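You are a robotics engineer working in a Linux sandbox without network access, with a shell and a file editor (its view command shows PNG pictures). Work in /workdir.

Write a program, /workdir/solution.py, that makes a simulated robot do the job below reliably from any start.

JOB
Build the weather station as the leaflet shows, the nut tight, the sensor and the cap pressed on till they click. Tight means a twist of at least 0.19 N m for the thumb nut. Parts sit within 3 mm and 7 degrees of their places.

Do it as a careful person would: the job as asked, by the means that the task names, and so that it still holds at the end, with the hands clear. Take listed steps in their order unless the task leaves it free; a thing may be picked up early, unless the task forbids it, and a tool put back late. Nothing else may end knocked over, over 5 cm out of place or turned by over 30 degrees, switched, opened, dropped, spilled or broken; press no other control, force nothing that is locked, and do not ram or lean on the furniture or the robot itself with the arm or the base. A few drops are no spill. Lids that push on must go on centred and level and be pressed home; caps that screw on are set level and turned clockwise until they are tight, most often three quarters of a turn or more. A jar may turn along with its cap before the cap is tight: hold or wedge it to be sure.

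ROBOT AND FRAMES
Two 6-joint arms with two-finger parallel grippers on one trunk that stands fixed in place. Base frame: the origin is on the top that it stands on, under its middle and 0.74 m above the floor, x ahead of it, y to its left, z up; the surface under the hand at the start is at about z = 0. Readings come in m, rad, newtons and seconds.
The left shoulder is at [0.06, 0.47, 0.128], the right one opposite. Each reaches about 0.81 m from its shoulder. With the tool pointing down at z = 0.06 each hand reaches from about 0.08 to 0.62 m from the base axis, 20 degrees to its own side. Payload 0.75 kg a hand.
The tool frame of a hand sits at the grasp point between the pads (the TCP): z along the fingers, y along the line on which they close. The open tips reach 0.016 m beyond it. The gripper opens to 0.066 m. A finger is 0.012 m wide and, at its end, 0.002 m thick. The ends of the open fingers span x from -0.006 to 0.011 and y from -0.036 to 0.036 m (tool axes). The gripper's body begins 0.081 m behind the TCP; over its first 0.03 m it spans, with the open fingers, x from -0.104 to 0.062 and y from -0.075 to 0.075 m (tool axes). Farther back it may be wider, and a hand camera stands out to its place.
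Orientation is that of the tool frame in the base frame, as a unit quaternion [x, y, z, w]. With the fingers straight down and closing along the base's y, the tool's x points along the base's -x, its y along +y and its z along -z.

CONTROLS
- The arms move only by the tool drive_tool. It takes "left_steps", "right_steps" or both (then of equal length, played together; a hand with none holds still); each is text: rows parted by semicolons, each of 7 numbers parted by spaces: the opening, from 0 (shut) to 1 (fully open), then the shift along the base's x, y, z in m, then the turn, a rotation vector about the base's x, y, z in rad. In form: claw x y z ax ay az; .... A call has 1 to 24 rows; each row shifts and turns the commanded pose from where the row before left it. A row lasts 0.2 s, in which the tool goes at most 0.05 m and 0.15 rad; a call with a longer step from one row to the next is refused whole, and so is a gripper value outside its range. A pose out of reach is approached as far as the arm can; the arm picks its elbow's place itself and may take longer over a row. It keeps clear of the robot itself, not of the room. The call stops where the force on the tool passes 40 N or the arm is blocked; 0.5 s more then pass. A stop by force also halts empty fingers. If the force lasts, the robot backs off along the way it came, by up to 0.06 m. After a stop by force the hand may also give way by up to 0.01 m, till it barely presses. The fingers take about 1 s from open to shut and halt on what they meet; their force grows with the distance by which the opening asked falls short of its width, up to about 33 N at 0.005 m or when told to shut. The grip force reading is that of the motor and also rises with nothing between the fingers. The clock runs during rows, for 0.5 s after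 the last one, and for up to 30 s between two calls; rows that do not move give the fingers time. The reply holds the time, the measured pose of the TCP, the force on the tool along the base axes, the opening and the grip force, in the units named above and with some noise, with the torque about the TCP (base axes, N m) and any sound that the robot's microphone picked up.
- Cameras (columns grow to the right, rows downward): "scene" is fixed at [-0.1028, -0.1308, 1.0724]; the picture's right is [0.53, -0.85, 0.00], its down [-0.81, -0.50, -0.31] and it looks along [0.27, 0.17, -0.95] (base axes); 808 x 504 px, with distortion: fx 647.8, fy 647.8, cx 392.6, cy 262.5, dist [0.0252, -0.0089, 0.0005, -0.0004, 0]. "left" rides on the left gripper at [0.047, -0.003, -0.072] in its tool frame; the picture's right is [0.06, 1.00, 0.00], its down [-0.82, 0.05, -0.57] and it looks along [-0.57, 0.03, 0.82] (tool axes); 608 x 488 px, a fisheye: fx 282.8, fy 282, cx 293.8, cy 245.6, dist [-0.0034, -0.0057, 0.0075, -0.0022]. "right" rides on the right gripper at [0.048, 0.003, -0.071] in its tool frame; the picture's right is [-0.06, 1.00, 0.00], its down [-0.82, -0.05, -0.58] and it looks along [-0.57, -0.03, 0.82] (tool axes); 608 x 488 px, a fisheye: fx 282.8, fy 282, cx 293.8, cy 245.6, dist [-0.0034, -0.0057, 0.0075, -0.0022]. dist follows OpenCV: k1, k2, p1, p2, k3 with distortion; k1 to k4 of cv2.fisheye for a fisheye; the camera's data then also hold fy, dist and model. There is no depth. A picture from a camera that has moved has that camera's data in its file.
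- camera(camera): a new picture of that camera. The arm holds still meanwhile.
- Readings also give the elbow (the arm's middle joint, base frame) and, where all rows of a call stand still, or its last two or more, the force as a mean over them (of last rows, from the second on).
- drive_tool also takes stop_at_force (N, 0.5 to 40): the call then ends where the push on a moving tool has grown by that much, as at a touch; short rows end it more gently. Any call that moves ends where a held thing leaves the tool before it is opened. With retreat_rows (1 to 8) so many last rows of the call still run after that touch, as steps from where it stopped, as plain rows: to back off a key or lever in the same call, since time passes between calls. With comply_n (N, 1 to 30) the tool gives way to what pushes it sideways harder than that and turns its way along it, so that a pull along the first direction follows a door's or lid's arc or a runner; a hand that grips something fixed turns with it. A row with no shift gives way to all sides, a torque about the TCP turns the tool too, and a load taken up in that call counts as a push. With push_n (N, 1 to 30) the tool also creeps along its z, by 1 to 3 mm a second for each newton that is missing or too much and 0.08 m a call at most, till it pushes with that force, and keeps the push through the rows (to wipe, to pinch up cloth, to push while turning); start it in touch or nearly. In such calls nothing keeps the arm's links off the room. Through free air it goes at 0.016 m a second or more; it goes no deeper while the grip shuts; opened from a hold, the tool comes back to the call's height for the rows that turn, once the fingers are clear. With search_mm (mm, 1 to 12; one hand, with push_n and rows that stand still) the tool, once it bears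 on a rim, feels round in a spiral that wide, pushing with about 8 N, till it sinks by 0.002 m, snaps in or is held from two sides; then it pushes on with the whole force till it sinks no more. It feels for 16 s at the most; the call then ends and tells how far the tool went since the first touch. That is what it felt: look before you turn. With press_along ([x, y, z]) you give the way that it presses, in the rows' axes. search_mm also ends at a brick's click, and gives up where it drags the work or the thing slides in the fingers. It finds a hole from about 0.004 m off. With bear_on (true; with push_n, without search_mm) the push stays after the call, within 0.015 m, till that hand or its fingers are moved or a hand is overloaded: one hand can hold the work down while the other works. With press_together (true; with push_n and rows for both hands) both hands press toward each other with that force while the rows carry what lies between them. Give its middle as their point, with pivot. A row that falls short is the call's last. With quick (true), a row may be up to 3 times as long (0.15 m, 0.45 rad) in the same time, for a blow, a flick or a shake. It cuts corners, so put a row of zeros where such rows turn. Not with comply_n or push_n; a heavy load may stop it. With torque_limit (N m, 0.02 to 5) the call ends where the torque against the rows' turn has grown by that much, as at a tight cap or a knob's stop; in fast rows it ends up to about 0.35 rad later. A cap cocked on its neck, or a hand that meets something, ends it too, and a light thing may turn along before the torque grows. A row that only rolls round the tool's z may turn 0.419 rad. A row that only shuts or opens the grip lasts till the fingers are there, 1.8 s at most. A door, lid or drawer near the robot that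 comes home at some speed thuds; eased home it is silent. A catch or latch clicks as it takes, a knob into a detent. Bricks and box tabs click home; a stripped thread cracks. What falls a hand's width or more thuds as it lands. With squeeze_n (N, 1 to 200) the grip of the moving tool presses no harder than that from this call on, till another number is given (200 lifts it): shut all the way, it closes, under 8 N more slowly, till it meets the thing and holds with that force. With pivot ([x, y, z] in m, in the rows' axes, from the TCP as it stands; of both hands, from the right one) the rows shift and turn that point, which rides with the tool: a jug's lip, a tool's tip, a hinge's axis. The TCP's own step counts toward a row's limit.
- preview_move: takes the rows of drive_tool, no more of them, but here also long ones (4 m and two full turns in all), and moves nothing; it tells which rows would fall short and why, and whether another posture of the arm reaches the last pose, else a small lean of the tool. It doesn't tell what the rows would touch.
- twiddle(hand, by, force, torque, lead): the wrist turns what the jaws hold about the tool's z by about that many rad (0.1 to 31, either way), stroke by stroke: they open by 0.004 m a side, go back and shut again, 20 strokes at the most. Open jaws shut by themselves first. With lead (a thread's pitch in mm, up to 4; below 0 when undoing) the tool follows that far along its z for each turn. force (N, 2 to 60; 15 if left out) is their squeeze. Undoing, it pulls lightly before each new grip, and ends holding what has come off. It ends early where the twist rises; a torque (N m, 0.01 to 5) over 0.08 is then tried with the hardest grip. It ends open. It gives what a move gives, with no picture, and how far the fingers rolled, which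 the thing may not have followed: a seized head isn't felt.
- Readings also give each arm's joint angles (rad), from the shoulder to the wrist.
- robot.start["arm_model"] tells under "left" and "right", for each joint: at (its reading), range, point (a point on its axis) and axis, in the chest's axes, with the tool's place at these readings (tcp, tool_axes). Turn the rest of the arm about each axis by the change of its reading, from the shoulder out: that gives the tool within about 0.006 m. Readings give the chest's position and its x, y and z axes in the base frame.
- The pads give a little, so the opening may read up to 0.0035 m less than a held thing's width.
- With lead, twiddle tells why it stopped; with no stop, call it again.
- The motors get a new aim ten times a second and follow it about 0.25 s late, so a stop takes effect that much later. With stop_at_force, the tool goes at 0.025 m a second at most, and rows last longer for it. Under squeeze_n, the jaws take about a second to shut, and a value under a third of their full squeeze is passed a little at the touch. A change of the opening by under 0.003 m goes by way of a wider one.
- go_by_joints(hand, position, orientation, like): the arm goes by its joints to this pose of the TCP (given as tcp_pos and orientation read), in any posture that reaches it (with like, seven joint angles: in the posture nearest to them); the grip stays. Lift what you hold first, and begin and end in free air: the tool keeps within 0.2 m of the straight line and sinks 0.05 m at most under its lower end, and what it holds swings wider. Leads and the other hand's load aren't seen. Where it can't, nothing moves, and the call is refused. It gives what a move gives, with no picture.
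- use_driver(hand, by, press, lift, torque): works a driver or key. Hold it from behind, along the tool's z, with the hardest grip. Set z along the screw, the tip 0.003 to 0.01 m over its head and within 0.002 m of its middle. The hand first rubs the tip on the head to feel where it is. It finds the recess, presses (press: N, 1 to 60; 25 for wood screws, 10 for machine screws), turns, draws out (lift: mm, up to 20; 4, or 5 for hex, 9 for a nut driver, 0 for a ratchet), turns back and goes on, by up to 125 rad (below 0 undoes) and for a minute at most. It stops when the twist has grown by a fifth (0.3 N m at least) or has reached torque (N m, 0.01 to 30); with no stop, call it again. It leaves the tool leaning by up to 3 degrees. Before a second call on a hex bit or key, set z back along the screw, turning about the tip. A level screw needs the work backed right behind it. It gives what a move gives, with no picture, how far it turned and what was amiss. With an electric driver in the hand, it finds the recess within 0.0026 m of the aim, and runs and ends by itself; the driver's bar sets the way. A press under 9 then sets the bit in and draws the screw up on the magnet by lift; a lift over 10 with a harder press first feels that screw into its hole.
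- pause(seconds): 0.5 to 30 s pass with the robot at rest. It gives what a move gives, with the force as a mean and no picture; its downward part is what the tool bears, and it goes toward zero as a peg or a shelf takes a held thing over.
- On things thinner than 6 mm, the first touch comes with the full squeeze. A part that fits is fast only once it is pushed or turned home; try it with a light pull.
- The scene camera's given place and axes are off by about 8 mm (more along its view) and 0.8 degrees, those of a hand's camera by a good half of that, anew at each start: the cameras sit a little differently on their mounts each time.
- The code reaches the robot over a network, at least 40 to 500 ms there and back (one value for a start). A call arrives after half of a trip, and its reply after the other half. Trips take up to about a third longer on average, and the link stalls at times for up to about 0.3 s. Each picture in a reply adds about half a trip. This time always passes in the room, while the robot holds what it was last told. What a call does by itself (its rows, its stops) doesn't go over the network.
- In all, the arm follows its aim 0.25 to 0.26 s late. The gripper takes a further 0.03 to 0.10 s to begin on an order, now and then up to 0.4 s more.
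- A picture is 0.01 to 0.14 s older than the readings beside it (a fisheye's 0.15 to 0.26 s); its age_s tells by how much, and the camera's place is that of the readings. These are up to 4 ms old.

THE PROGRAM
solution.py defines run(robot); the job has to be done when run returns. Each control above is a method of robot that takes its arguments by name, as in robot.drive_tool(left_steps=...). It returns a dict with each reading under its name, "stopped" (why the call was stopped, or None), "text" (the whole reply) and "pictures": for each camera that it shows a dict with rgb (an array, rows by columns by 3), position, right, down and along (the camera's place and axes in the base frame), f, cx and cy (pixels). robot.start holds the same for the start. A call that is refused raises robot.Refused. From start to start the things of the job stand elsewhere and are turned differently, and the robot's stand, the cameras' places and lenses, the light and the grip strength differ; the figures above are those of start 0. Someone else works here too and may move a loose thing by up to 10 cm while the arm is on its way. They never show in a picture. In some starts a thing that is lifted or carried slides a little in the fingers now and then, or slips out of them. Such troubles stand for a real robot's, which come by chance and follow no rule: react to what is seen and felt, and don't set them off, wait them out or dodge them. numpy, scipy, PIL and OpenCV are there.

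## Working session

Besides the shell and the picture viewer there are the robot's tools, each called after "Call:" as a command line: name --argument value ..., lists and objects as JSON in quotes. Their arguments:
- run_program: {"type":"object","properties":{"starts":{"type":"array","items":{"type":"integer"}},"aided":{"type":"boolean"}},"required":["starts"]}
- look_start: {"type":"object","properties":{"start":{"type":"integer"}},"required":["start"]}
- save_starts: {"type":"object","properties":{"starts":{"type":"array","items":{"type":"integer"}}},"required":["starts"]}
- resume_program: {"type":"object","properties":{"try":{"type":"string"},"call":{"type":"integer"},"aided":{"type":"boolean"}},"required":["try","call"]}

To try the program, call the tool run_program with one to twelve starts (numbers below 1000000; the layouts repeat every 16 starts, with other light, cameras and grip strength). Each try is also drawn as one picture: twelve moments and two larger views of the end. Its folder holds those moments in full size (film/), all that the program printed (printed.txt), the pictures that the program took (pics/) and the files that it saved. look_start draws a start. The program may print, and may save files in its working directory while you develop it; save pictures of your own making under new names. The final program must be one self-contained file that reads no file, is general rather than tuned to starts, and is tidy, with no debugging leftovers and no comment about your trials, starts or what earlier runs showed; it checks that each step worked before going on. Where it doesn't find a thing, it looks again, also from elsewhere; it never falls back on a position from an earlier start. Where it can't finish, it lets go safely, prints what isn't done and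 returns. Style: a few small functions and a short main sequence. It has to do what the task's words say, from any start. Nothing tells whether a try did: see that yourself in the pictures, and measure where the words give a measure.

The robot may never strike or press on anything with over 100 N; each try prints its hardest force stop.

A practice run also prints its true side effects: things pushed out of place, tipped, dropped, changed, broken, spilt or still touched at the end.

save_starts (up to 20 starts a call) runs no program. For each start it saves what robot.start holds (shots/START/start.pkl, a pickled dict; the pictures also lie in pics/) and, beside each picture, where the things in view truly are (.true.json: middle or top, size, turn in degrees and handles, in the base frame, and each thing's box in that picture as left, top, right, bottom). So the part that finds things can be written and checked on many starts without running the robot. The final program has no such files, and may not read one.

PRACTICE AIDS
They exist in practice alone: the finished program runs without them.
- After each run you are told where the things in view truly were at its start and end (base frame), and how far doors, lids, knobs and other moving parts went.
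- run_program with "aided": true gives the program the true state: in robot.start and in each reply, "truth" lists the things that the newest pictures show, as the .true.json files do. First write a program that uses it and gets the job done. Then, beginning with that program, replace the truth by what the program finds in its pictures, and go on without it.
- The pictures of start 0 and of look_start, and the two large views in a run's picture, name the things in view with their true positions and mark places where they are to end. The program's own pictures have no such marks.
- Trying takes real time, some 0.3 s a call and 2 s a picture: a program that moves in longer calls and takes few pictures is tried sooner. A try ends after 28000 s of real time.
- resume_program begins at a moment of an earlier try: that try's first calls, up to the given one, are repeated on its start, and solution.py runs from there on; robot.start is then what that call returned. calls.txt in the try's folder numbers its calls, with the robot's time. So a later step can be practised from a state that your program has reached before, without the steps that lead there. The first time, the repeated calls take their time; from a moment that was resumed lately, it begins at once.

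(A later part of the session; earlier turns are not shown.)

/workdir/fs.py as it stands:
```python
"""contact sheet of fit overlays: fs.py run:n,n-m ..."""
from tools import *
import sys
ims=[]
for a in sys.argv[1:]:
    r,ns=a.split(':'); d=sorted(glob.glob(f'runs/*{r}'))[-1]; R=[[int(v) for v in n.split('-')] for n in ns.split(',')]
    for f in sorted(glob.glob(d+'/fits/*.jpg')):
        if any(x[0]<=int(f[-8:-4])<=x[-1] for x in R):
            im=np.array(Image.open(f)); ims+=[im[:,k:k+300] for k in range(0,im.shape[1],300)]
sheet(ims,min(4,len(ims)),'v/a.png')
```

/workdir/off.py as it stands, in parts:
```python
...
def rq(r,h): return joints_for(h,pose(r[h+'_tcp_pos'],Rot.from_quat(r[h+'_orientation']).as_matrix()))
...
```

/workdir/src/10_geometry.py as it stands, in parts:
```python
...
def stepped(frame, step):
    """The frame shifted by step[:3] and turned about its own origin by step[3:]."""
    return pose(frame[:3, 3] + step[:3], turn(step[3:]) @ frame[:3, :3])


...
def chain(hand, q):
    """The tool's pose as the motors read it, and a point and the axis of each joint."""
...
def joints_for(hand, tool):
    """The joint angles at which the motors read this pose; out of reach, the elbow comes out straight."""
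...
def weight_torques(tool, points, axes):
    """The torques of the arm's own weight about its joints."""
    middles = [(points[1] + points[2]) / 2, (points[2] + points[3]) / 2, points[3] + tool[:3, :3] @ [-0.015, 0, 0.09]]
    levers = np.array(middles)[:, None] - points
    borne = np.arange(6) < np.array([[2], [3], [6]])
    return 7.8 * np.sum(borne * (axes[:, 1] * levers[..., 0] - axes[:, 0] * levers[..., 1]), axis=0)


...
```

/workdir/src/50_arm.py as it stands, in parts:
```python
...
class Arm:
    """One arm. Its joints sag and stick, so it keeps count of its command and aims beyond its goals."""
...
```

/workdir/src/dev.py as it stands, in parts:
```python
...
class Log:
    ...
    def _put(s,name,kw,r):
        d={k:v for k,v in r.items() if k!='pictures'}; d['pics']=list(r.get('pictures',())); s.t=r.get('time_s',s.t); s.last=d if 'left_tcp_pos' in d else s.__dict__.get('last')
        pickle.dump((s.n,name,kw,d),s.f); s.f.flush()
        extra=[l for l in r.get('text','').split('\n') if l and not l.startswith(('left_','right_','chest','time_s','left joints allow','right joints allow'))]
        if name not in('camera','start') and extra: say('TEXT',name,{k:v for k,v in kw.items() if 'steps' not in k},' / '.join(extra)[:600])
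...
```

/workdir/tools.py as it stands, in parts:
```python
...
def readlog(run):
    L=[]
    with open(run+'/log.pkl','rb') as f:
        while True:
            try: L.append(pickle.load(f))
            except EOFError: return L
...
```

```bash
cd /workdir && for s in 17 19 26; do echo == $s; grep -vE "settle|used" runs/013_start$s/dev.txt | cut -c1-230 | head -24; done; python fs.py 013_start19:60-105 013_start26:60-105
```

```text
== 17
64 SAVE 0 t=113 cpu=27
64 board 88 foot 81 louvre 94 louvre 91 louvre 90 louvre 92 roof 97 hub 99 cup 93 cup 96 cup 77 bearing 89 nut 87 cap 92 sensor 71
64 plan sensor right 0.93 40.00 [ 0.69  0.51  1.73  1.06  0.63 -1.81] [ 1.39  0.62  1.44 -0.77  1.    1.73]
66 fit take sensor 0.99/146 d[-0.3  2.8  0.   0.2  1.8  2.4]
74 gap 13.10 14
77 watch 0.56 False
80 fit measure sensor 0.70/252 d[-1.4  0.3  0.5  1.   1.3 -0.1] foot 0.86/2560 d[ 1.1 -1.   0.4  0.2 -0.2 -0.1] rel [  0.6 -19.9  44.6] [1.7 1.3] 1
83 fit measure sensor 0.77/268 d[-0.8 -0.   0.4 -0.1 -0.4 -0.8] foot 0.83/2427 d[ 0.   0.3 -0.1 -0.   0.1 -0.2] rel [  0.5 -20.2  29.9] [ 0.2 -0.5] -1
87 fit measure sensor 0.75/244 d[ 0.7 -0.  -0.6 -0.1  2.1  0.2] foot 0.82/2403 d[ 0.1 -0.1  0.4  0.1  0.  -0.5] rel [  0.5 -18.9  27.5] [-0.3  2.4] 1
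95 SAVE over t=188 cpu=30
96 TEXT drive_tool {'push_n': 18, 'search_mm': 3, 'press_along': [0, 0, -1]} the right tool went since the first touch: [0.0016, -0.0044, -0.0039]
96 pushed None [-2.8  2.9 14.9] [  1.91 -16.03  19.11]
97 TEXT drive_tool {'push_n': 28, 'press_along': [0, 0, -1]} stops so far: 1, the hardest at 40 N / stopped in row 9 (right hand): the force on the tool passed its limit at 40 N (the readings are from after the stop); the commande
97 pushed None [-0.5 -3.7  0.3] [  1.01 -15.52  19.22]
98 TEXT drive_tool {} stops so far: 1, the hardest at 40 N
99 TEXT drive_tool {} stops so far: 1, the hardest at 40 N
101 fit check_seated sensor 0.84/227 d[-0.3 -1.1  0.8  1.6 -1.4  0.5] foot 0.85/2290 d[-0.7 -1.3 -0.3 -0.1 -0.   1.6] rel [ -0.7 -18.5  20.5] [ 1.5 -1.5] -1
101 seated sensor [-0.66  0.42  1.03] 2.13
102 TEXT drive_tool {} stops so far: 1, the hardest at 40 N
102 SAVE 1 t=213 cpu=31
102 plan louvre left 0.43 35.00 [-1.22  0.09  2.42 -1.09  0.6   1.91] [-0.83  0.66  1.26 -0.64  1.34  1.79]
103 TEXT drive_tool {} stops so far: 1, the hardest at 40 N
104 fit take louvre 0.96/638 d[ 0.  -0.8 -0.4  0.8  0.   0.9]
105 TEXT drive_tool {} stops so far: 1, the hardest at 40 N
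== 19
64 SAVE 0 t=128 cpu=25
64 board 92 foot 85 louvre 92 louvre 88 louvre 91 louvre 91 roof 96 hub 99 cup 93 cup 86 cup 82 bearing 92 nut 99 cap 100 sensor 81
64 plan sensor left 0.19 50.00 [-0.78  0.42  2.01 -1.28  0.95  2.26] [-1.07  0.81  1.16 -0.83  1.64  2.22]
66 fit take sensor 1.00/153 d[-1.6 -3.9 -0.2 -0.2 -0.4 -2. ]
70 gap 12.90 14
72 watch 0.64 False
75 fit measure sensor 0.60/264 d[ 0.7 -0.3  0.2  1.1 -3.8 -2.6] foot 0.76/2789 d[ 0.1  0.5  0.5 -0.   0.1  0.2] rel [  1.1 -16.7  40.3] [-2.3  4.5] -4
78 fit measure sensor 0.67/253 d[ 1.7  0.4  0.6 -0.9  2.1  1.5] foot 0.68/2730 d[-0.1 -0.2  0.3  0.   0.1 -0.6] rel [  2.8 -16.7  26.4] [ 0.4 -2. ] 2
82 fit measure sensor 0.61/290 d[ 0.3  0.   0.1 -0.4  0.4  0.1] foot 0.71/2733 d[-0.1  0.2 -0.  -0.  -0.   0.5] rel [ -1.  -18.1  28.9] [ 0.3 -0.6] -1
90 SAVE over t=198 cpu=28
91 TEXT drive_tool {'push_n': 18, 'search_mm': 3, 'press_along': [0, 0, -1]} the left tool went since the first touch: [-0.0023, 0.0039, -0.0049] / stopped in row 4 (left hand): it sank and bears again, or is held from two sides; 
91 pushed None [-2.9  6.8  1.6] [  1.3  -16.86  19.26]
92 TEXT drive_tool {'push_n': 28, 'press_along': [0, 0, -1]} heard: snap
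92 pushed snap [-3.4 19.5 32. ] [  0.   -16.58  18.62]
93 TEXT drive_tool {} heard: pop / stops so far: 1, the hardest at 40 N / stopped in row 1 (left hand): the force on the tool passed its limit at 40 N (the readings are from after the stop); the commanded pose is now the measured 
93 TROUBLE the left arm was stopped: stopped in row 1 (left hand): the force on the tool passed its limit at 40 N (the readings are from after the stop); the commanded pose is now the measured one
93 plan louvre left 0.43 35.00 [-2.03  0.33  2.    0.38  1.27 -2.49] [-1.16  0.45  1.61 -0.77  1.09  1.81]
94 TEXT drive_tool {} stops so far: 1, the hardest at 40 N
95 TEXT drive_tool {} stops so far: 1, the hardest at 40 N
96 TEXT drive_tool {} stops so far: 1, the hardest at 40 N
97 fit take louvre 0.94/687 d[ 0.4 -0.1 -0.4  0.3 -1.2 -0.1]
98 TEXT drive_tool {} stops so far: 1, the hardest at 40 N
99 TEXT drive_tool {} stops so far: 1, the hardest at 40 N
100 TEXT drive_tool {} stops so far: 1, the hardest at 40 N
== 26
64 SAVE 0 t=127 cpu=25
64 board 94 foot 89 louvre 96 louvre 93 louvre 96 louvre 92 roof 99 hub 99 cup 94 cup 79 cup 96 bearing 92 nut 95 cap 95 sensor 81
64 plan sensor right 0.23 50.00 [ 1.2   0.59  1.71 -1.36  0.68  2.  ] [ 0.89  0.78  1.22  0.89  1.45 -2.01]
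66 fit take sensor 0.97/147 d[ 2.4 -0.1 -0.2 -1.1  0.  -0.5]
70 gap 12.90 14
73 watch 0.51 False
76 fit measure sensor 0.68/241 d[-2.6  0.1 -0.4 -3.  -4.1  4.7] foot 0.75/2556 d[ 0.1 -1.1  0.1 -0.1 -0.   0.1] rel [  3.1 -14.8  36.5] [0.1 5.3] -175
79 fit measure sensor 0.69/263 d[ 0.8 -0.6  0.1 -0.6 -1.2  3.2] foot 0.73/2415 d[-0.  -0.2 -0.  -0.1  0.1 -0. ] rel [  2.8 -18.7  25.8] [-0.6  1.9] -177
84 fit measure sensor 0.73/263 d[-0.2  0.1  0.   0.2  0.3  2. ] foot 0.72/2434 d[-0.2  0.2  0.1 -0.   0.   0.5] rel [  1.4 -19.3  27.9] [0.  0.2] -178
92 SAVE over t=201 cpu=27
93 TEXT drive_tool {'push_n': 18, 'search_mm': 3, 'press_along': [0, 0, -1]} the right tool went since the first touch: [0.0007, -0.0064, -0.0061] / stopped in row 4 (right hand): it sank and bears again, or is held from two sides
93 pushed None [-3.3 -2.2  1.1] [ -1.84 -22.34  18.26]
94 pushed None [ -8.3 -16.4  30.8] [  4.92 -21.69  17.87]
95 TEXT drive_tool {} right hand out of reach, approached as far as the arm can: row 1 (row 1: the arm can't take that pose from this posture; short by 0.0 m and 0.052 rad)
98 fit check_seated sensor 0.40/161 d[ 0.6 -0.8 -7.3 -1.3  1.7  1.4] foot 0.76/2058 d[ 0.2  0.2  0.1 -0.1  0.  -0.1] rel [ -0.7 -19.7  12. ] [ 1.8 -0.9] -178
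98 seated sensor [ 0.68  0.83 -7.52] 2.01
98 TROUBLE the sensor does not sit in its place
98 plan louvre left 0.69 35.00 [-1.41 -0.07  2.62  0.77  0.93 -2.46] [-1.    0.5   1.55 -0.61  1.15  1.84]
101 fit take louvre 0.96/616 d[-0.  -0.2 -0.6  0.1  0.  -0.2]
111 TEXT drive_tool {} stops so far: 1, the hardest at 44 N / stopped in row 3 (left hand): the force on the tool passed its limit at 44 N (the readings are from after the stop); the commanded pose is now the measured one
111 TROUBLE the left arm was stopped: stopped in row 3 (left hand): the force on the tool passed its limit at 44 N (the readings are from after the stop); the commanded pose is now the measured one
```

View /workdir/v/a.png

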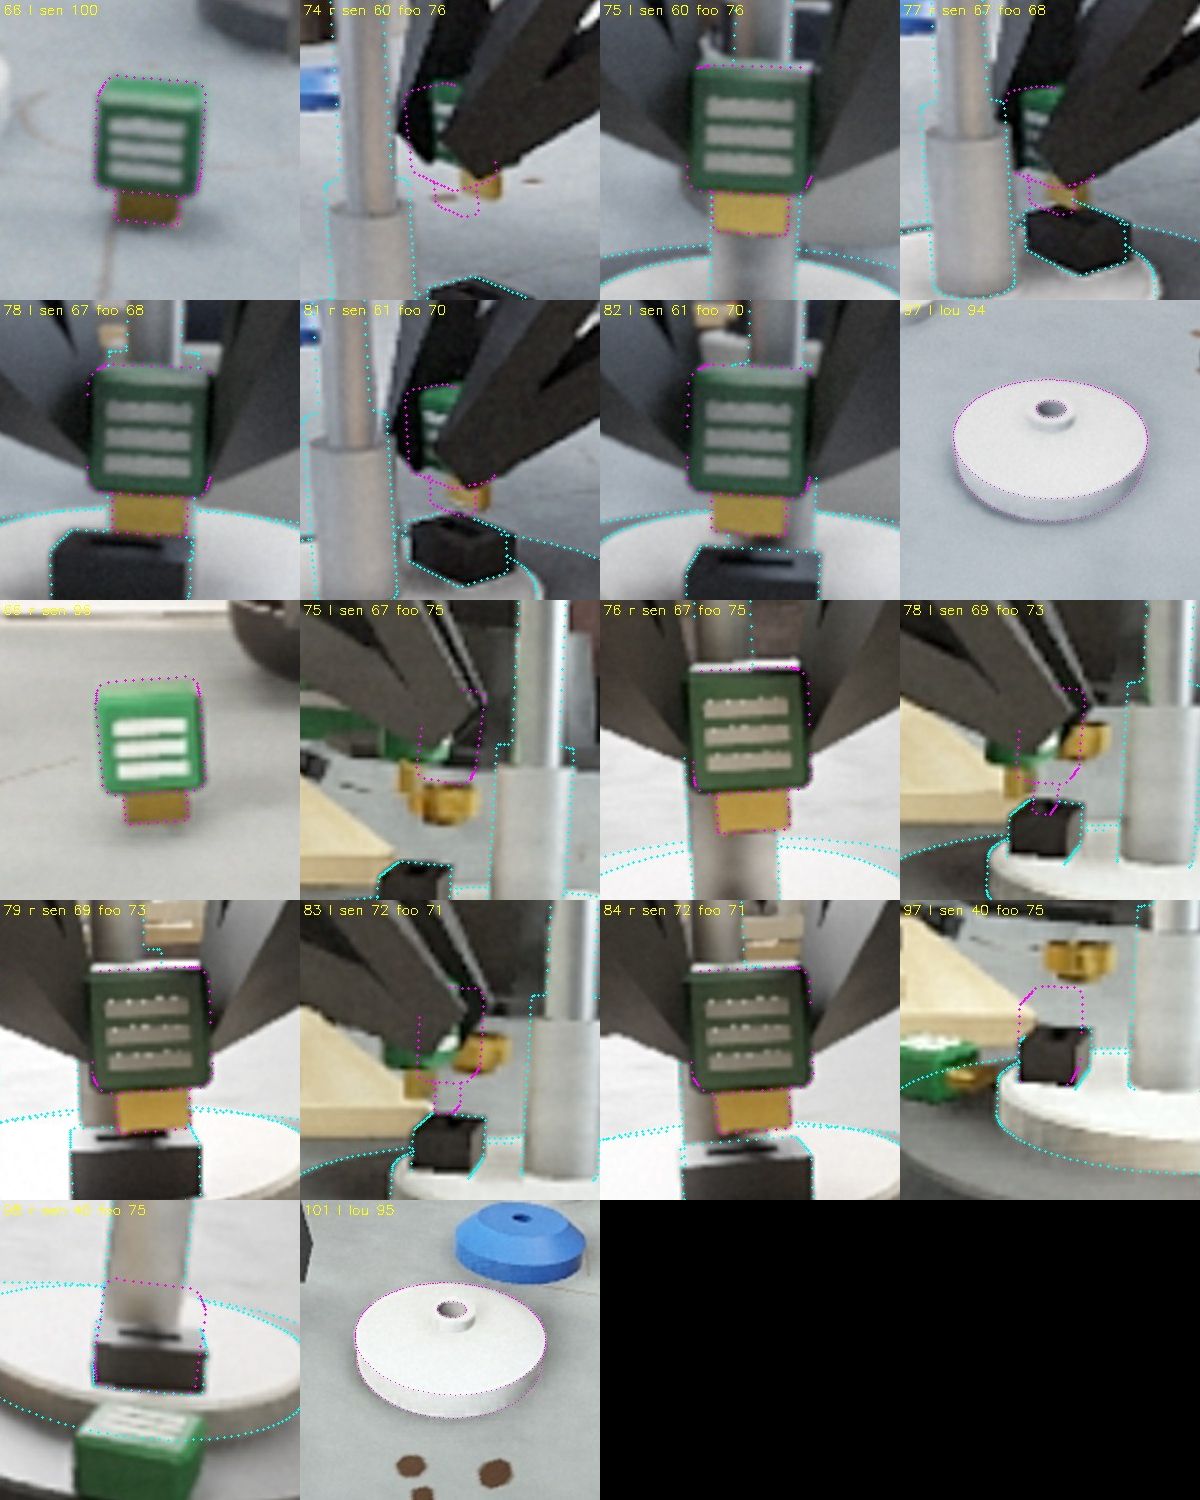

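```bash
cd /workdir && sed -i "s/'left joints allow','right joints allow')/'left joints allow','right joints allow','stops so far')/" src/dev.py; grep -v "TEXT.*{} stops so far: 1, the hardest at 40 N$" runs/013_start26/dev.txt | cut -c1-200 | tail -42; echo; grep -v "TEXT.*{} stops so far: 1, the hardest at 40 N$" runs/013_start19/dev.txt | cut -c1-200 | tail -12; echo;  grep -v "TEXT.*{} stops so far: 1, the hardest at 40 N$" runs/013_start17/dev.txt | grep -vE "used|lower|settle" | cut -c1-200 | tail -32;  tail -12 runs/013_start17/dev.txt | grep lower
```

```text
85    used (0, 1, 1) [  0.   -19.91  40.77  11.49 -34.33  -3.21] [-0.   -6.91  4.29 -1.47 -1.19  0.26]
85 settle [ 0.11 -0.14  2.01] [ 0.35  0.18 -0.15]
86    used (0, 0, 1) [ 0.   -0.   -7.73 -4.45  8.46  7.08] [ 0.    0.   -9.15 -3.4   9.1   2.77]
86 settle [0.11 0.23 1.91] [ 0.55  0.12 -0.01]
87    used (0, 0, 1) [ 0.    0.   -6.45 -1.94  6.99  1.06] [ 0.    0.   -2.08 -1.4  -3.89  3.81]
87 settle [ 1.02  0.59 -0.11] [ 0.33 -0.03 -0.56]
88    used (0, 0, 0) [ 0.    0.   -0.   -0.13 -5.66  1.47] [-0.    0.    0.    1.98 -6.17 -3.35]
88 settle [-0.01 -0.57 -1.59] [ 0.28  0.16 -0.52]
89    used (0, 0, 1) [ 0.    0.    4.4  -1.04 -4.54 -0.15] [ 0.   -0.    1.42 -1.71  0.9  -1.41]
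89 settle [-0.62 -0.43  0.02] [ 0.45  0.15 -0.18]
90    used (0, 0, 0) [ 0.    0.    0.   -0.15  3.57 -1.53] [-0.   -0.    0.    1.85 -8.71 -1.82]
90 settle [-0.16 -0.67 -2.49] [ 0.24  0.06 -0.77]
91    used (0, 0, 1) [ 0.   -0.    7.93  0.43 -7.85 -1.35] [ 0.    0.    4.53 -0.48  3.37  1.73]
91 settle [-1.59 -1.61 -1.96] [ 0.07  0.5  -0.36]
92    used (0, 0, 1) [ 0.    0.    8.94  1.6  -0.84 -0.5 ] [ 0.   -0.   -1.08 -0.62  5.88 -0.12]
92 SAVE over t=201 cpu=27
93 TEXT drive_tool {'push_n': 18, 'search_mm': 3, 'press_along': [0, 0, -1]} the right tool went since the first touch: [0.0007, -0.0064, -0.0061] / stopped in row 4 (right hand): it sank and bears ag
93 pushed None [-3.3 -2.2  1.1] [ -1.84 -22.34  18.26]
94 pushed None [ -8.3 -16.4  30.8] [  4.92 -21.69  17.87]
95 TEXT drive_tool {} right hand out of reach, approached as far as the arm can: row 1 (row 1: the arm can't take that pose from this posture; short by 0.0 m and 0.052 rad)
98 fit check_seated sensor 0.40/161 d[ 0.6 -0.8 -7.3 -1.3  1.7  1.4] foot 0.76/2058 d[ 0.2  0.2  0.1 -0.1  0.  -0.1] rel [ -0.7 -19.7  12. ] [ 1.8 -0.9] -178
98 seated sensor [ 0.68  0.83 -7.52] 2.01
98 TROUBLE the sensor does not sit in its place
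98 plan louvre left 0.69 35.00 [-1.41 -0.07  2.62  0.77  0.93 -2.46] [-1.    0.5   1.55 -0.61  1.15  1.84]
101 fit take louvre 0.96/616 d[-0.  -0.2 -0.6  0.1  0.  -0.2]
103 settle [ 1.82  1.34 -0.55] [ 0.31 -0.54 -0.24]
104    used (0, 0, 1) [  0.     0.     9.22  19.23  -5.52 -12.6 ] [ 0.   -0.    7.11 11.59 -0.94 -8.06]
104 settle [ 1.81  2.43 -0.26] [ 0.47 -0.35  0.29]
105    used (0, 0, 1) [  0.     0.     9.29  17.    -0.51 -16.41] [ 0.    0.    0.35  2.38  3.14 -9.73]
105 settle [ 2.22  2.55 -0.39] [0.49 0.09 1.45]
106    used (1, 0, 0) [19.01 -0.   -0.   -3.18 -1.69  1.61] [17.15  0.   -0.   -2.19 -0.48 -3.27]
106 settle [ 2.15  2.48 -0.47] [ 0.49 -0.03  1.55]
107    used (1, 0, 0) [18.98  0.    0.   -3.32 -2.09 -0.31] [11.05  0.    0.    3.46  0.03  0.18]
107 settle [ 1.93  2.21 -0.61] [ 0.91 -0.24  0.79]
108    used (0, 1, 0) [  0.    13.16   0.    11.88   8.97 -17.99] [ 0.   11.92  0.    9.95  6.35  2.59]
108 settle [ 1.48  2.01 -0.83] [ 1.32  0.2  -0.14]
109    used (0, 1, 0) [ 0.   12.47 -0.    8.32  6.63  3.36] [ 0.    3.88  0.    9.33 -0.63  4.18]
109 settle [ 1.6   2.08 -0.6 ] [ 0.79  0.31 -0.17]
110    used (1, 0, 0) [16.22 -0.    0.   -5.13 -3.77 27.04] [10.96  0.    0.    0.05 -0.72  8.46]
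110 settle [ 1.65  2.23 -0.36] [ 0.57 -0.2   0.22]
111 TEXT drive_tool {} stops so far: 1, the hardest at 44 N / stopped in row 3 (left hand): the force on the tool passed its limit at 44 N (the readings are from after the stop); the commanded pose is
111 TROUBLE the left arm was stopped: stopped in row 3 (left hand): the force on the tool passed its limit at 44 N (the readings are from after the stop); the commanded pose is now the measured one

130 seated louvre [-0.45 -0.15  0.09] 0.25
131 SAVE 2 t=293 cpu=32
131 plan louvre left 0.54 35.00 [-2.12 -0.16  2.69  0.63  0.95 -2.34] [-1.16  0.57  1.35 -0.69  1.4   1.98]
133 TEXT drive_tool {} left hand out of reach, approached as far as the arm can: row 8 (row 8: the arm would meet the robot's body; short by 0.006 m and 0.122 rad) / stops so far: 1, the hardest at 40
134 fit take louvre 0.98/661 d[ 0.5 -0.2  0.1 -1.1 -1.7  1.4]
135 TEXT drive_tool {} left hand out of reach, approached as far as the arm can: row 1 (row 1: the arm would meet the robot's body; short by 0.005 m and 0.017 rad) / stops so far: 1, the hardest at 40
136 TEXT drive_tool {} left hand out of reach, approached as far as the arm can: row 10 (row 10: the arm would meet the robot's body; short by 0.006 m and 0.017 rad) / stops so far: 1, the hardest at 
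136 settle [ 31.45  -7.14 -39.88] [-11.95  -4.27   8.75]
137 TEXT drive_tool {} left hand out of reach, approached as far as the arm can: row 1 (row 1: the arm would meet the robot's body; short by 0.01 m and 0.087 rad) / stops so far: 1, the hardest at 40 
137    used (1, 1, 1) [  18.6    64.23  154.64  187.41 -236.74 -365.47] [  19.11   61.79  155.44  187.1  -238.45 -362.72]
138 gap 0.00 56
138 TROUBLE the fingers missed the louvre

192 fit measure louvre 0.74/979 d[ 0.  -0.   0.  -0.1 -0.1 -0.1] foot 0.80/1586 d[ 0.3 -0.   0.1 -0.   0.  -0.3] rel [ -1.2   0.9 178.8] [-0.2  0.1] -179
207 fit measure louvre 0.72/649 d[-0.1  0.1 -0.1 -0.3  0.3 -0.1] foot 0.75/2061 d[-0.1 -0.4  0.3 -0.1  0.1  2.3] rel [-0.4 -0.5 76.7] [-0.2  0.2] 178
211 fit check_seated louvre 0.85/628 d[-0.7  0.5 -0.7  0.3 -0.1 -0.9] foot 0.78/1842 d[-0.2  0.7 -0.4  0.1  0.1 -0.4] rel [ 0.  -0.6 75.9] [ 0.2 -0.1] 178
211 seated louvre [-0.03  0.63 -0.27] 0.23
212 SAVE 4 t=409 cpu=47
212 plan louvre left 1.14 35.00 [-0.3   0.19  2.24 -0.97  0.7   1.87] [-0.95  0.26  1.76 -0.52  0.62  0.78]
214 fit take louvre 0.90/651 d[ 0.6 -0.4  1.2 -0.1  0.2  0.9]
221 gap 54.70 56
224 watch 0.20 True
226 fit measure louvre 0.73/987 d[ 0.8 -0.9  0.4 -0.6 -0.8  0.3] foot 0.79/1657 d[-0.8  0.1 -0.2  0.1  0.1 -0.6] rel [  0.9  -3.9 193.5] [-0.  -0.4] 91
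229 fit measure louvre 0.73/1004 d[ 0.  -0.   0.  -0.1 -0.1  0. ] foot 0.74/1707 d[ 0.1 -0.1  0.2 -0.   0.   0. ] rel [  0.   -2.8 179.3] [-0.1  0.1] 91
239 fit measure louvre 0.80/639 d[-0.  -0.  -0.1 -0.8 -0.4  0.6] foot 0.70/2061 d[ 0.8  0.1 -0.1  0.  -0.1  0.7] rel [-0.  -0.4 92.1] [-1.3 -0. ] 90
243 fit check_seated louvre 0.89/609 d[-0.7  0.5 -0.4  0.2  0.4 -0.2] foot 0.77/1844 d[-0.3  0.1 -0.1 -0.1  0.  -0.2] rel [-0.3 -0.4 91.9] [0.3 0.4] 90
243 seated louvre [-0.42  0.31 -0.34] 0.50
244 SAVE 5 t=462 cpu=55
244 plan roof left 0.58 35.00 [ 0.13 -0.04  2.57 -1.06  0.63  1.95] [-0.95  0.24  1.73 -0.5   0.67  0.74]
246 fit take roof 0.96/359 d[ 0.9 -0.5 -0.1 -0.7 -0.7 -0.7]
257 gap 54.70 56
259 watch 0.59 False
262 fit measure roof 0.93/741 d[ 0.7 -1.6  1.  -0.3  0.2 -1.1] foot 0.85/1162 d[-0.7  0.8 -0.3  0.4  0.1  1.3] rel [  3.   -6.7 187.1] [-0.3  0.9] 57
265 fit measure roof 0.92/751 d[ 0.   0.   0.   0.  -0.  -0.8] foot 0.83/1177 d[ 0.3  0.3  0.2  0.1 -0.  -0.2] rel [  4.4  -5.5 173.4] [0.7 1.2] 55
275 fit measure roof 0.88/558 d[ 0.  -0.2 -0.1 -0.  -0.1  0.5] foot 0.68/1496 d[ 0.6 -1.   0.  -0.4 -0.  -0.6] rel [  0.3  -0.4 108.1] [0.4 0. ] 56
279 fit check_seated roof 0.94/460 d[-0.8 -0.2 -0.7 -0.1  0.3 -0.3] foot 0.75/1199 d[-0.6 -0.   0.2  0.   0.1 -0.1] rel [  0.2  -0.4 107.3] [-0.1  0.2] 55
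279 seated roof [-0.28 -0.34 -0.86] 0.23
280 SAVE 6 t=520 cpu=62
280 plan nut left 0.07 0.00 [-1.35  0.85  0.93 -0.06  1.32  2.5 ] [-1.07  0.57  1.02 -0.02  1.54  2.42]
284 fit take nut 0.93/229 d[-0.4  0.8 -0.   0.8 -1.1  0.3]
289 gap 25.10 25.40
291 watch 0.68 False
294 fit measure nut 0.95/373 d[-0.1 -0.5  0.1  0.7 -0.6 -0.2] foot 0.85/1309 d[-0.1  0.3 -0.2 -0.1 -0.6 -0.1] rel [  0.7   1.9 194.3] [ 0.9 -0. ] 105
297 fit measure nut 0.90/383 d[-0.  -0.   0.  -0.1  0.2  0.7] foot 0.76/1329 d[ 0.6  0.9 -0.3 -0.  -0.5  0.6] rel [ -0.1   1.2 180. ] [0.4 0.6] 105
304 SAVE 7 t=567 cpu=66
300 lower 166.00 [ 0.36 -0.95  1.1 ] [ 3.5 -5.8  0.1]
301 lower 152.00 [ 0.44 -0.71 -0.48] [-3.1  7.6 -6.8]
302 lower 138.00 [ 0.12 -0.92  0.31] [ 4.2 -6.2 -0.5]
303 lower 124.00 [ 0.53 -2.53  7.97] [-0.9  1.8  1.8]
```

View /workdir/runs/013_start26/film.png

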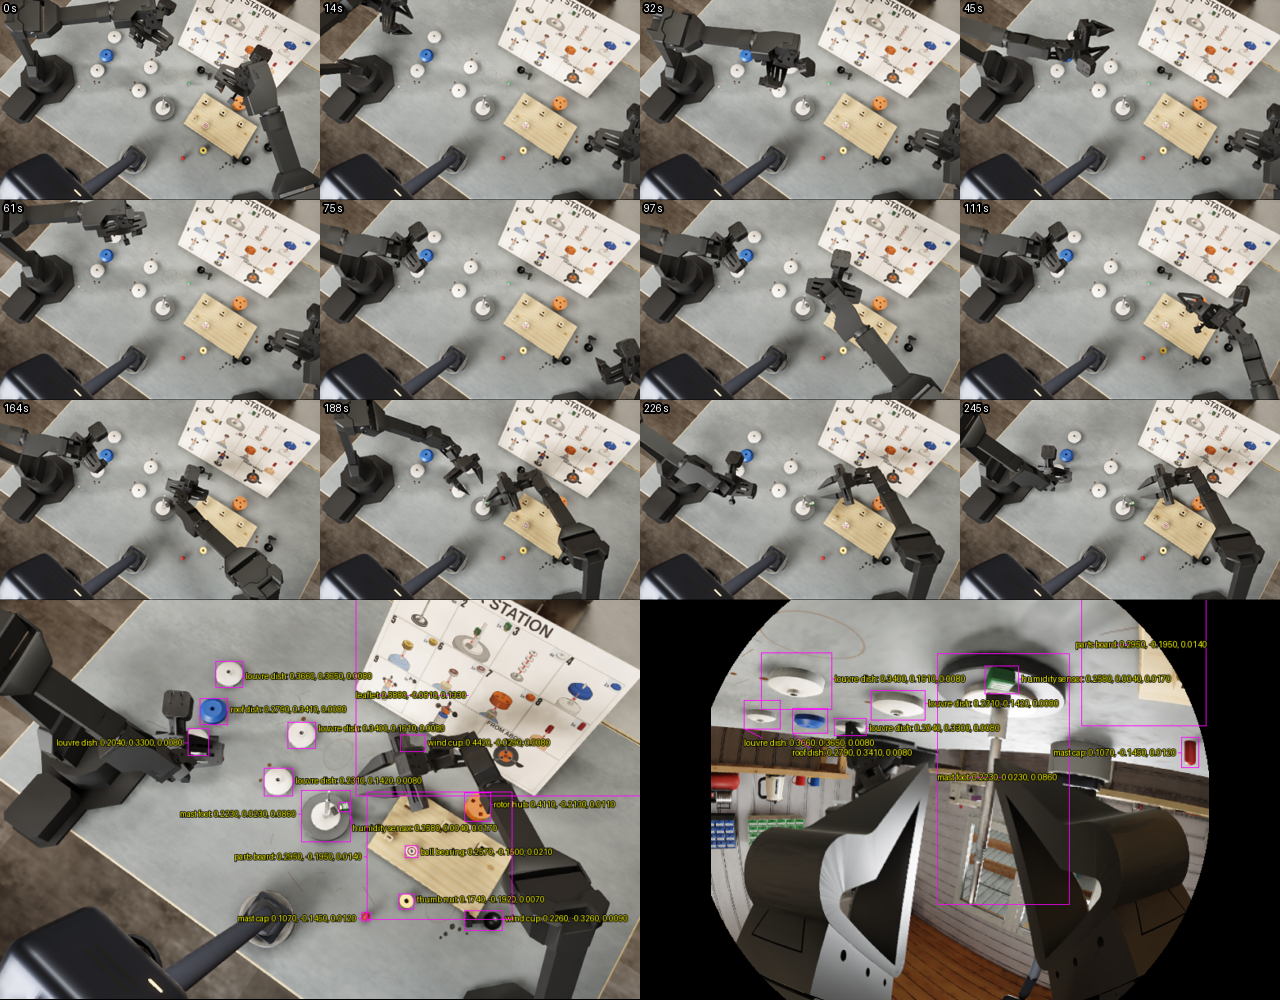

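```bash
cd /workdir && cat > b3.py <<'EOF'
from off import *
np.set_printoptions(precision=1,floatmode='fixed',sign=' ')
run=sorted(glob.glob('runs/*'+sys.argv[1]))[-1]; h=sys.argv[2]; a,b=map(int,sys.argv[3:5]); L=readlog(run)
def tq(r):
    q=rq(r,h); _,P,A=chain(h,q); return np.cross(A,P[3]-P)@r[h+'_wrist_force']+A@r[h+'_ft_torque']
sag=lambda q: Arm.SAG*weight_torques(*chain(h,q))
r=L[0][3] if h+'_tcp_pos' in L[0][3] else L[1][3]; q0=rq(r,h); cmd=chain(h,q0-sag(q0)-Arm.SOFTNESS*tq(r))[0]
for n,name,kw,r in L[1:]:
    if h+'_steps' not in kw: continue
    R=np.array([row.split() for row in kw[h+'_steps'].split(';')],float)[:,1:]; prev=cmd
    for s in R: prev,cmd=cmd,stepped(cmd,s)
    q=rq(r,h)
    if r['stopped'] or len(kw)>1: cmd=chain(h,q-sag(q)-Arm.SOFTNESS*tq(r))[0]
    if a<=n<=b: print(n,'dq',(q-q0)*1e3,'push-q',(joints_for(h,prev)+sag(q)-q)*1e3,'end-q',(joints_for(h,cmd)+sag(q)-q)*1e3,'felt',-Arm.SOFTNESS*tq(r)*1e3)
    q0=q
EOF
python b3.py 013_start26 right 66 92; echo; python b3.py 013_start19 left 76 90; echo; python b3.py 013_start17 left 246 270
```

```text
67 dq [-34.6  75.5 -74.1   3.2 -14.7 -40.9] push-q [ -5.1   5.1  -0.0 -14.1  -7.5   6.0] end-q [ -3.1  -8.6   6.8 -12.0  -4.5   8.0] felt [ 1.7 -4.0 -4.0  2.5  0.0  1.1]
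68 dq [-32.9  58.6 -53.6 -25.8 -27.4   3.4] push-q [ -3.5   2.3   6.2 -11.9  -5.0  10.4] end-q [ -1.5 -11.7  13.0  -9.6  -2.0   8.4] felt [ 1.3 -8.7  4.1 -2.8 -3.1 -1.5]
69 dq [ 0.4  1.6 -4.5 -2.3 12.8  4.0] push-q [-4.4 -1.6  4.5 -8.2 -3.2  3.9] end-q [-2.8 -1.6  4.5 -5.9 -6.2  1.9] felt [-0.7  5.9 -7.9  2.4  2.3  1.1]
70 dq [ 0.2  0.3 -4.6  4.2  1.4 -1.4] push-q [ -2.9  -1.8   9.1 -10.1  -7.5   3.3] end-q [ -2.9  -1.8   9.1 -10.1  -7.5   3.3] felt [ 1.3  8.2 -7.7  1.1  1.9  0.3]
71 dq [  -0.5  -90.4  -30.9  140.9   36.8 -179.0] push-q [ -0.4 -22.8   1.5  -6.0  -2.4  -1.6] end-q [-0.5 -8.9  8.3 -8.3 -5.3  0.4] felt [ 0.2 -2.2  3.9 -3.5 -2.9 -1.9]
72 dq [ -387.0   -22.3  -533.0  1893.6   309.3 -3483.3] push-q [-18.5 -28.2 -21.0 -18.9 -44.5  47.0] end-q [-4.3 15.1 -4.4  7.5 24.4  3.0] felt [-3.1 10.6  6.1  2.8  2.5  0.6]
73 dq [  84.6  261.6   99.0  165.1  410.6 -268.9] push-q [-3.7 14.0 -4.6  0.8 23.9  7.3] end-q [ -5.7  -1.1 -11.5  -1.5  20.9   9.3] felt [-1.6 -1.2  1.6  2.4 -0.4  0.3]
77 dq [-35.3  -8.3 107.0 112.3 -69.7 -63.5] push-q [ -7.6 -16.7  -2.9   3.6  16.3   5.2] end-q [-5.6 -1.8 -9.7  1.3 19.4  7.2] felt [  0.6 -10.5   4.1   2.9  -0.9  -0.1]
80 dq [ -9.1 -22.0  66.7  50.9 -48.7 -15.7] push-q [ -6.1 -11.2  -9.1  -2.4  17.9   9.2] end-q [ -4.1   3.5 -15.9  -4.7  20.9  11.2] felt [-3.8 -3.8 -5.2 -3.0  2.7 -0.9]
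81 dq [  0.4   1.8 -24.1 -18.7  20.9  25.0] push-q [ -2.5   2.5 -13.3   0.5  17.1   6.1] end-q [-2.5  2.5 -6.4  2.7 14.1  4.0] felt [ 0.6  0.0  0.6 -1.8  1.0 -0.5]
82 dq [-0.2 -1.0  4.5  3.9 -0.5 -5.6] push-q [-1.8  5.1 -2.5  1.5 14.5  7.0] end-q [-1.8  5.2 -9.0 -0.5 15.7  8.8] felt [-1.3  4.6 -5.9 -1.9  1.8  0.2]
85 dq [  0.0  -8.4  29.8  14.0 -33.7  -3.7] push-q [ -2.7 -17.5   2.7   0.7  11.7   5.7] end-q [-2.6 -2.8 -4.1 -1.6 14.7  7.5] felt [-3.4 -0.5  0.1 -2.3  2.2 -0.4]
86 dq [-0.1 -1.3  1.4 -1.0 -0.6  4.3] push-q [ -2.0   0.6 -22.2  -6.3  27.4  12.2] end-q [ -2.1   0.5 -15.3  -4.1  24.4  10.1] felt [  2.3 -11.3   1.9  -1.3   0.4  -0.3]
87 dq [-0.1 -0.3 -4.4 -0.5 10.9 -2.7] push-q [ -2.1  -0.4 -22.6  -5.4  21.6  13.7] end-q [ -2.1  -0.5 -15.6  -3.7  18.5  12.6] felt [ 1.0 -7.9 -6.0 -2.7  1.8 -0.3]
88 dq [ 0.5 -0.1 -6.8 -2.1  0.5  4.8] push-q [-2.7 -0.6 -7.7 -1.3 11.3  8.6] end-q [-2.7 -0.6 -7.7 -1.1 14.3  7.4] felt [ 2.7 -0.9 -5.7 -2.5  3.4 -0.0]
89 dq [-0.8  1.1  3.0  0.7 -5.4  1.3] push-q [-1.4 -1.9 -6.4 -4.9 14.3  7.4] end-q [ -1.4  -1.8 -13.2  -3.8  17.2   7.7] felt [ 0.1 -9.8 -5.4 -2.8  3.0 -0.1]
90 dq [ 0.3  1.0 -9.3 -2.0 12.3  0.3] push-q [-2.5 -1.6 -4.6 -1.2 10.9  5.3] end-q [-2.5 -1.6 -4.6 -1.1  8.1  6.5] felt [-3.5  7.5 -5.8 -0.7  3.0 -0.3]
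91 dq [ -0.1  -2.2   3.4   0.9 -11.2  -3.1] push-q [-2.1  1.4 -2.4 -2.1 10.4  8.0] end-q [-2.1  1.5 -9.3 -2.6 13.4  9.2] felt [ 2.6  1.3 -5.0 -0.1  1.2  0.3]
92 dq [-0.0  1.2 10.0  2.2 -6.7 -0.4] push-q [-2.2 -2.0 -5.4 -1.5 16.4  7.7] end-q [ -2.2  -2.0 -12.4  -3.0  17.6   8.2] felt [ 1.7 -9.0 -7.4  1.5  1.3  0.1]

76 dq [ 28.9   4.4  88.8 -85.9 -62.2  66.0] push-q [  2.8  21.0 -19.1  -2.8  20.8 -10.5] end-q [  0.8   6.1 -25.8  -0.5  23.8 -12.5] felt [ 0.7 -6.0  1.1 -1.4  0.8  0.3]
79 dq [-18.7   7.0 -33.4  41.6  10.7 -21.9] push-q [ -1.4  25.9 -34.0   1.9  25.9 -10.3] end-q [  0.6  10.8 -27.1  -0.3  22.9  -8.4] felt [-0.8 -4.6  2.5  2.6 -3.6 -0.1]
80 dq [  3.4   9.5 -27.7  -1.6  19.6   1.9] push-q [  2.6  24.1 -30.0  -4.7  22.1  -8.6] end-q [  0.6   9.1 -23.2  -2.3  19.2  -9.3] felt [-0.0 -1.1 -6.1 -1.7  2.1 -0.5]
83 dq [ -0.3   1.7  -4.4   0.6   1.7 -13.9] push-q [ -1.1   9.9 -13.5   4.2  13.3  -7.7] end-q [ -1.1  10.0 -20.4   1.9  16.3  -5.8] felt [-0.3  4.7 -6.0 -0.8 -0.3  0.4]
84 dq [-0.7 -1.2  2.6 -0.6 -4.5  4.3] push-q [  0.3  10.2 -11.4   3.1  14.9  -5.3] end-q [  0.3  10.3 -18.4   2.1  17.9  -7.3] felt [ 0.4 -2.5 -3.9  0.9  0.3 -0.1]
85 dq [-0.1  0.7  2.8  1.2 -0.9  1.8] push-q [ -0.3   8.2 -11.8   5.7  14.3 -11.0] end-q [ -0.3   8.3 -18.6   3.5  16.7 -10.1] felt [-2.6 -7.9  3.1  1.6  0.1 -0.3]
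86 dq [-0.1 -0.5  0.9 -0.0 -0.3  0.3] push-q [ -0.3   9.5 -20.4   6.7  18.0 -14.7] end-q [ -0.3   9.5 -20.4   4.8  17.8 -12.8] felt [-4.0 -1.3 -4.5  1.4  1.8  0.5]
87 dq [-0.4 -0.0 -0.1  6.4 -0.6 -1.6] push-q [ -0.0   9.1 -19.3   1.6  16.8 -14.9] end-q [ -0.0   9.1 -19.3  -0.3  17.6 -13.0] felt [-0.6 -3.8 -2.1  1.8 -1.3 -0.0]
88 dq [-0.1  0.6 -1.8  0.6  1.1 -8.1] push-q [ -0.3   8.4 -17.6  -3.8  15.6  -8.2] end-q [ -0.3   8.4 -17.6  -1.8  16.2  -6.5] felt [ 0.4  3.2 -5.3 -2.3  1.1 -0.2]
89 dq [ 0.3 -1.7  2.6 -1.4 -2.6 -0.0] push-q [ -0.7  10.8 -22.1  -3.6  21.3  -2.2] end-q [ -0.7  10.8 -22.1  -1.6  20.2  -4.2] felt [ 1.0 -4.6 -1.8  0.2  1.8  0.3]
90 dq [-0.3  1.2 -2.4 -6.4  1.9  6.4] push-q [ -0.1   7.8 -17.0   1.5  19.4  -5.3] end-q [ -0.1   7.8 -17.0   3.4  17.8  -7.2] felt [ 2.1 -3.6  0.4  0.7  1.1  0.0]

247 dq [ -51.8   80.7   26.0 -115.0  -93.5  103.2] push-q [-3.3 -8.8 14.1 -5.6  7.5  9.1] end-q [ -1.3 -16.2   7.3  -3.2  10.6   7.0] felt [-0.6  2.4 -1.6 -2.3 -2.3 -1.1]
248 dq [ -49.4   78.6    1.5 -104.2  -66.5   80.1] push-q [-9.6 -8.1  9.9 -4.8 -0.8  7.8] end-q [ -7.6 -15.9  11.2  -2.4   2.3   5.6] felt [-6.2 10.0 -2.4  2.9  2.9  0.6]
249 dq [ -8.5  -1.5  -0.9   1.6 -14.5 -14.2] push-q [-15.7  -8.3  12.8 -13.3  -3.7  15.5] end-q [-13.7  -8.2  12.8 -11.0  -0.6  17.3] felt [-14.3  30.8   5.2  -0.4   2.1  -1.0]
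250 dq [-1.3  0.1  0.5 -8.5 -5.4 14.4] push-q [-31.0  -9.7  11.2  -7.4  -4.5   3.8] end-q [-29.0  -9.7  11.2  -5.2  -1.5   2.4] felt [-15.5  25.0   0.0  -9.7  -9.7   0.1]
251 dq [-4.2 -2.3 -0.1  5.5 -4.3 -6.8] push-q [-41.6  -7.0  11.4  -7.6  -1.6  -2.5] end-q [-39.6  -7.0  11.5  -9.8   1.1  -0.4] felt [-17.2  25.1  -7.0  -8.5 -10.2  -0.4]
252 dq [ -2.6  10.5  -2.6 -30.2   8.7  39.3] push-q [-35.1  -1.2  14.0  -3.3  10.4 -10.0] end-q [-35.1  -9.2  14.0  -0.3   7.4 -12.8] felt [-6.6  6.3 -0.0 -4.3 -6.8 -2.4]
253 dq [ -7.8  -0.3  -2.4  12.1   0.4 -37.3] push-q [-29.9  -8.5  13.8   6.2  14.3  -1.1] end-q [-29.8  -8.5  13.8   4.1  11.4   0.7] felt [-14.1  13.1   2.7   2.1   4.8   0.1]
254 dq [-1.2  0.6 -3.5 13.2  2.0 -1.3] push-q [-28.1  -9.4  14.7   5.4  17.2   4.3] end-q [-30.1  -9.4  14.7   3.1  14.3   2.5] felt [-11.2   5.9   3.0   3.5   5.2   1.1]
255 dq [-0.9 -0.3 -0.6  5.1  2.1  1.2] push-q [-22.9  -8.5  12.0  10.8  19.8  -9.0] end-q [-25.0  -8.6  12.0   8.7  16.8  -7.3] felt [-10.7  16.0   3.1   0.5   5.3  -0.4]
256 dq [ 1.3  1.8 -2.6  4.1  6.9 -4.4] push-q [-20.0 -10.6  14.2  13.3  14.9 -13.4] end-q [-22.0 -10.6  14.1  11.3  12.0 -11.7] felt [-8.6 13.2  2.7  1.2  5.8 -0.2]
257 dq [-5.5  2.0 -1.5 -3.0  2.5  2.3] push-q [-16.5 -12.6  15.6  14.2   9.5 -14.0] end-q [-16.5 -12.6  15.6  14.2   9.5 -14.0] felt [-5.8 10.3  2.5  1.4  5.7  0.1]
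258 dq [ -21.4 -155.6  -58.0  203.0  139.9 -270.2] push-q [ -1.6 -30.8   1.8   6.4  15.0 -11.3] end-q [ -1.8 -23.4   8.7   3.5  11.8  -8.8] felt [-0.9 -2.8  3.9 -2.3 -2.5 -0.3]
259 dq [-1067.6   368.6  -975.2   450.9   138.6 -1106.5] push-q [-6.4  5.7 -8.3  1.5 -2.4 -1.3] end-q [-4.6 -6.5 -1.2 -0.7 -5.6  0.7] felt [ 3.0 -5.7 -3.8  1.0 -3.9  0.2]
263 dq [ 3.7 27.3 -0.7 -9.1 -0.2 33.5] push-q [-5.1  5.2  4.7 -4.8 -5.5  8.5] end-q [-7.1 -6.4 -2.1 -6.9 -2.7  6.4] felt [-1.5 -6.4 -7.6  2.5  3.6  1.4]
266 dq [  4.7   0.1  -1.4 -23.7   1.9  42.1] push-q [ -5.0 -10.8   3.6   2.2  -0.4  -1.0] end-q [-6.9  1.7 -3.4  2.1  2.7 -2.9] felt [ 1.7  1.7 -0.8 -1.9  4.1 -0.8]
267 dq [  6.2 -11.7  23.0  15.0 -15.6 -10.7] push-q [ -4.6 -15.9   2.9   7.3  -1.4  -6.7] end-q [-6.5 -3.5 -4.0  4.9  1.6 -4.7] felt [ 3.7  0.6 -2.4 -2.5  2.5 -0.6]
268 dq [  0.9   1.2 -11.1  16.1  11.3 -14.7] push-q [ -8.6  -2.6 -13.9   7.4   8.7  -6.7] end-q [-8.6 -2.6 -7.0  5.1  5.6 -4.8] felt [-0.4 -4.2 -5.4 -0.0 -0.5  0.5]
269 dq [  2.6  -1.6  34.8 -23.6 -41.0  32.3] push-q [ -7.3 -10.9   3.9   5.0  -0.6  -8.2] end-q [ -8.6  -1.9  -2.9   7.2   2.4 -10.1] felt [ 1.4 -6.1  6.3 -3.3 -4.1 -1.3]
270 dq [ -0.3  12.4  32.5 -10.5 -36.8  20.0] push-q [-6.6  8.7  5.8 -2.2 -2.8  1.6] end-q [-7.1 -3.6 -1.2  0.2  0.3 -0.5] felt [ 1.1 -1.3  0.6 -2.4 -2.0 -0.7]
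```

```bash
cd /workdir && cat src/e7.py; python b3.py 012_start26 right 1 36 | cut -c1-190; python - <<'EOF'
from tools import *
L=readlog('runs/013_start26')
for n in (85,86,87): print(L[n][2], L[n][3]['time_s'], L[n][3]['right_joint angles'], L[n][3]['right_tcp_pos'])
EOF
```

```text
RESUME=[]
def run(robot):
    arms,step=restore(robot); L,R=arms; arms[0].things.append(Body('unseen',pose())); R.withdraw(); rng=np.random.default_rng(0)
    for A,P,tol in ((L,(.25,.05,.21,65,30,0),(.3,1.5)),(L,(.1,.2,.09,120,40,0),(.3,1.)),(R,(.27,.02,.29,40,88,90),(.3,.8)),(R,(.3,.2,.08,20,0,0),(1,.7))):
        T0=survey_pose(A.hand,*P); A.travel(T0); Rz=turn(-A.q[0]*Z); E=[]; N=[]
        for k in range(6):
            T=shifted(T0,rng.normal(0,.005,3)); A.slide(T); n=Log.me.n; A.settle(T,tol[0]*MM,tol[1]*MM); N.append(Log.me.n-n); row=list(Rz@step_between(A.tool,T)[:3]*1000); T1=A.tool
            A.call('pause',seconds=2); E.append(row+list(Rz@step_between(A.tool,T1)[:3]*1000))
        print(A.hand,N,np.sqrt(np.mean(np.square(E),0)).round(2))
1 dq [-468.0 -586.0  726.0   -8.9 -145.2 -634.8] push-q [-10.7 -16.3   4.5   6.3   0.5 -12.6] end-q [ -8.7 -10.0  -2.3   7.6   3.5 -10.6] felt [-0.0 -3.8  0.8 -1.9 -2.0  0.5]
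{'right_steps': '0.000000 -0.000085 -0.000439 0.004090 0.009385 -0.010375 -0.033154;0.000000 0.000000 0.000000 0.000000 0.000000 0.000000 0.000000;0.000000 0.000000 0.000000 0.000000 0.000000 0.000000 0.000000;0.000000 0.000184 0.000060 -0.005605 -0.008770 0.006579 0.002414'} 190.6 [0.853, 0.716, 0.0, 1.393, 1.049, 1.337, -2.044] [0.2547, 0.0099, 0.0551]
{'right_steps': '0.000000 0.000776 0.001043 0.003283 0.000472 -0.001062 0.007681;0.000000 0.000000 0.000000 0.000000 0.000000 0.000000 0.000000;0.000000 0.000000 0.000000 0.000000 0.000000 0.000000 0.000000;0.000000 -0.000714 -0.000663 -0.001627 -0.002193 0.002983 -0.002298'} 192.1 [0.853, 0.714, 0.0, 1.393, 1.047, 1.337, -2.04] [0.2547, 0.0096, 0.0552]
{'right_steps': '0.000000 0.000826 0.001028 0.003848 0.007156 -0.004104 0.006517;0.000000 0.000000 0.000000 0.000000 0.000000 0.000000 0.000000;0.000000 0.000000 0.000000 0.000000 0.000000 0.000000 0.000000;0.000000 -0.000702 -0.000728 -0.001701 -0.003170 0.003166 -0.002592'} 193.7 [0.853, 0.714, 0.0, 1.389, 1.047, 1.347, -2.042] [0.2539, 0.0092, 0.0572]
```

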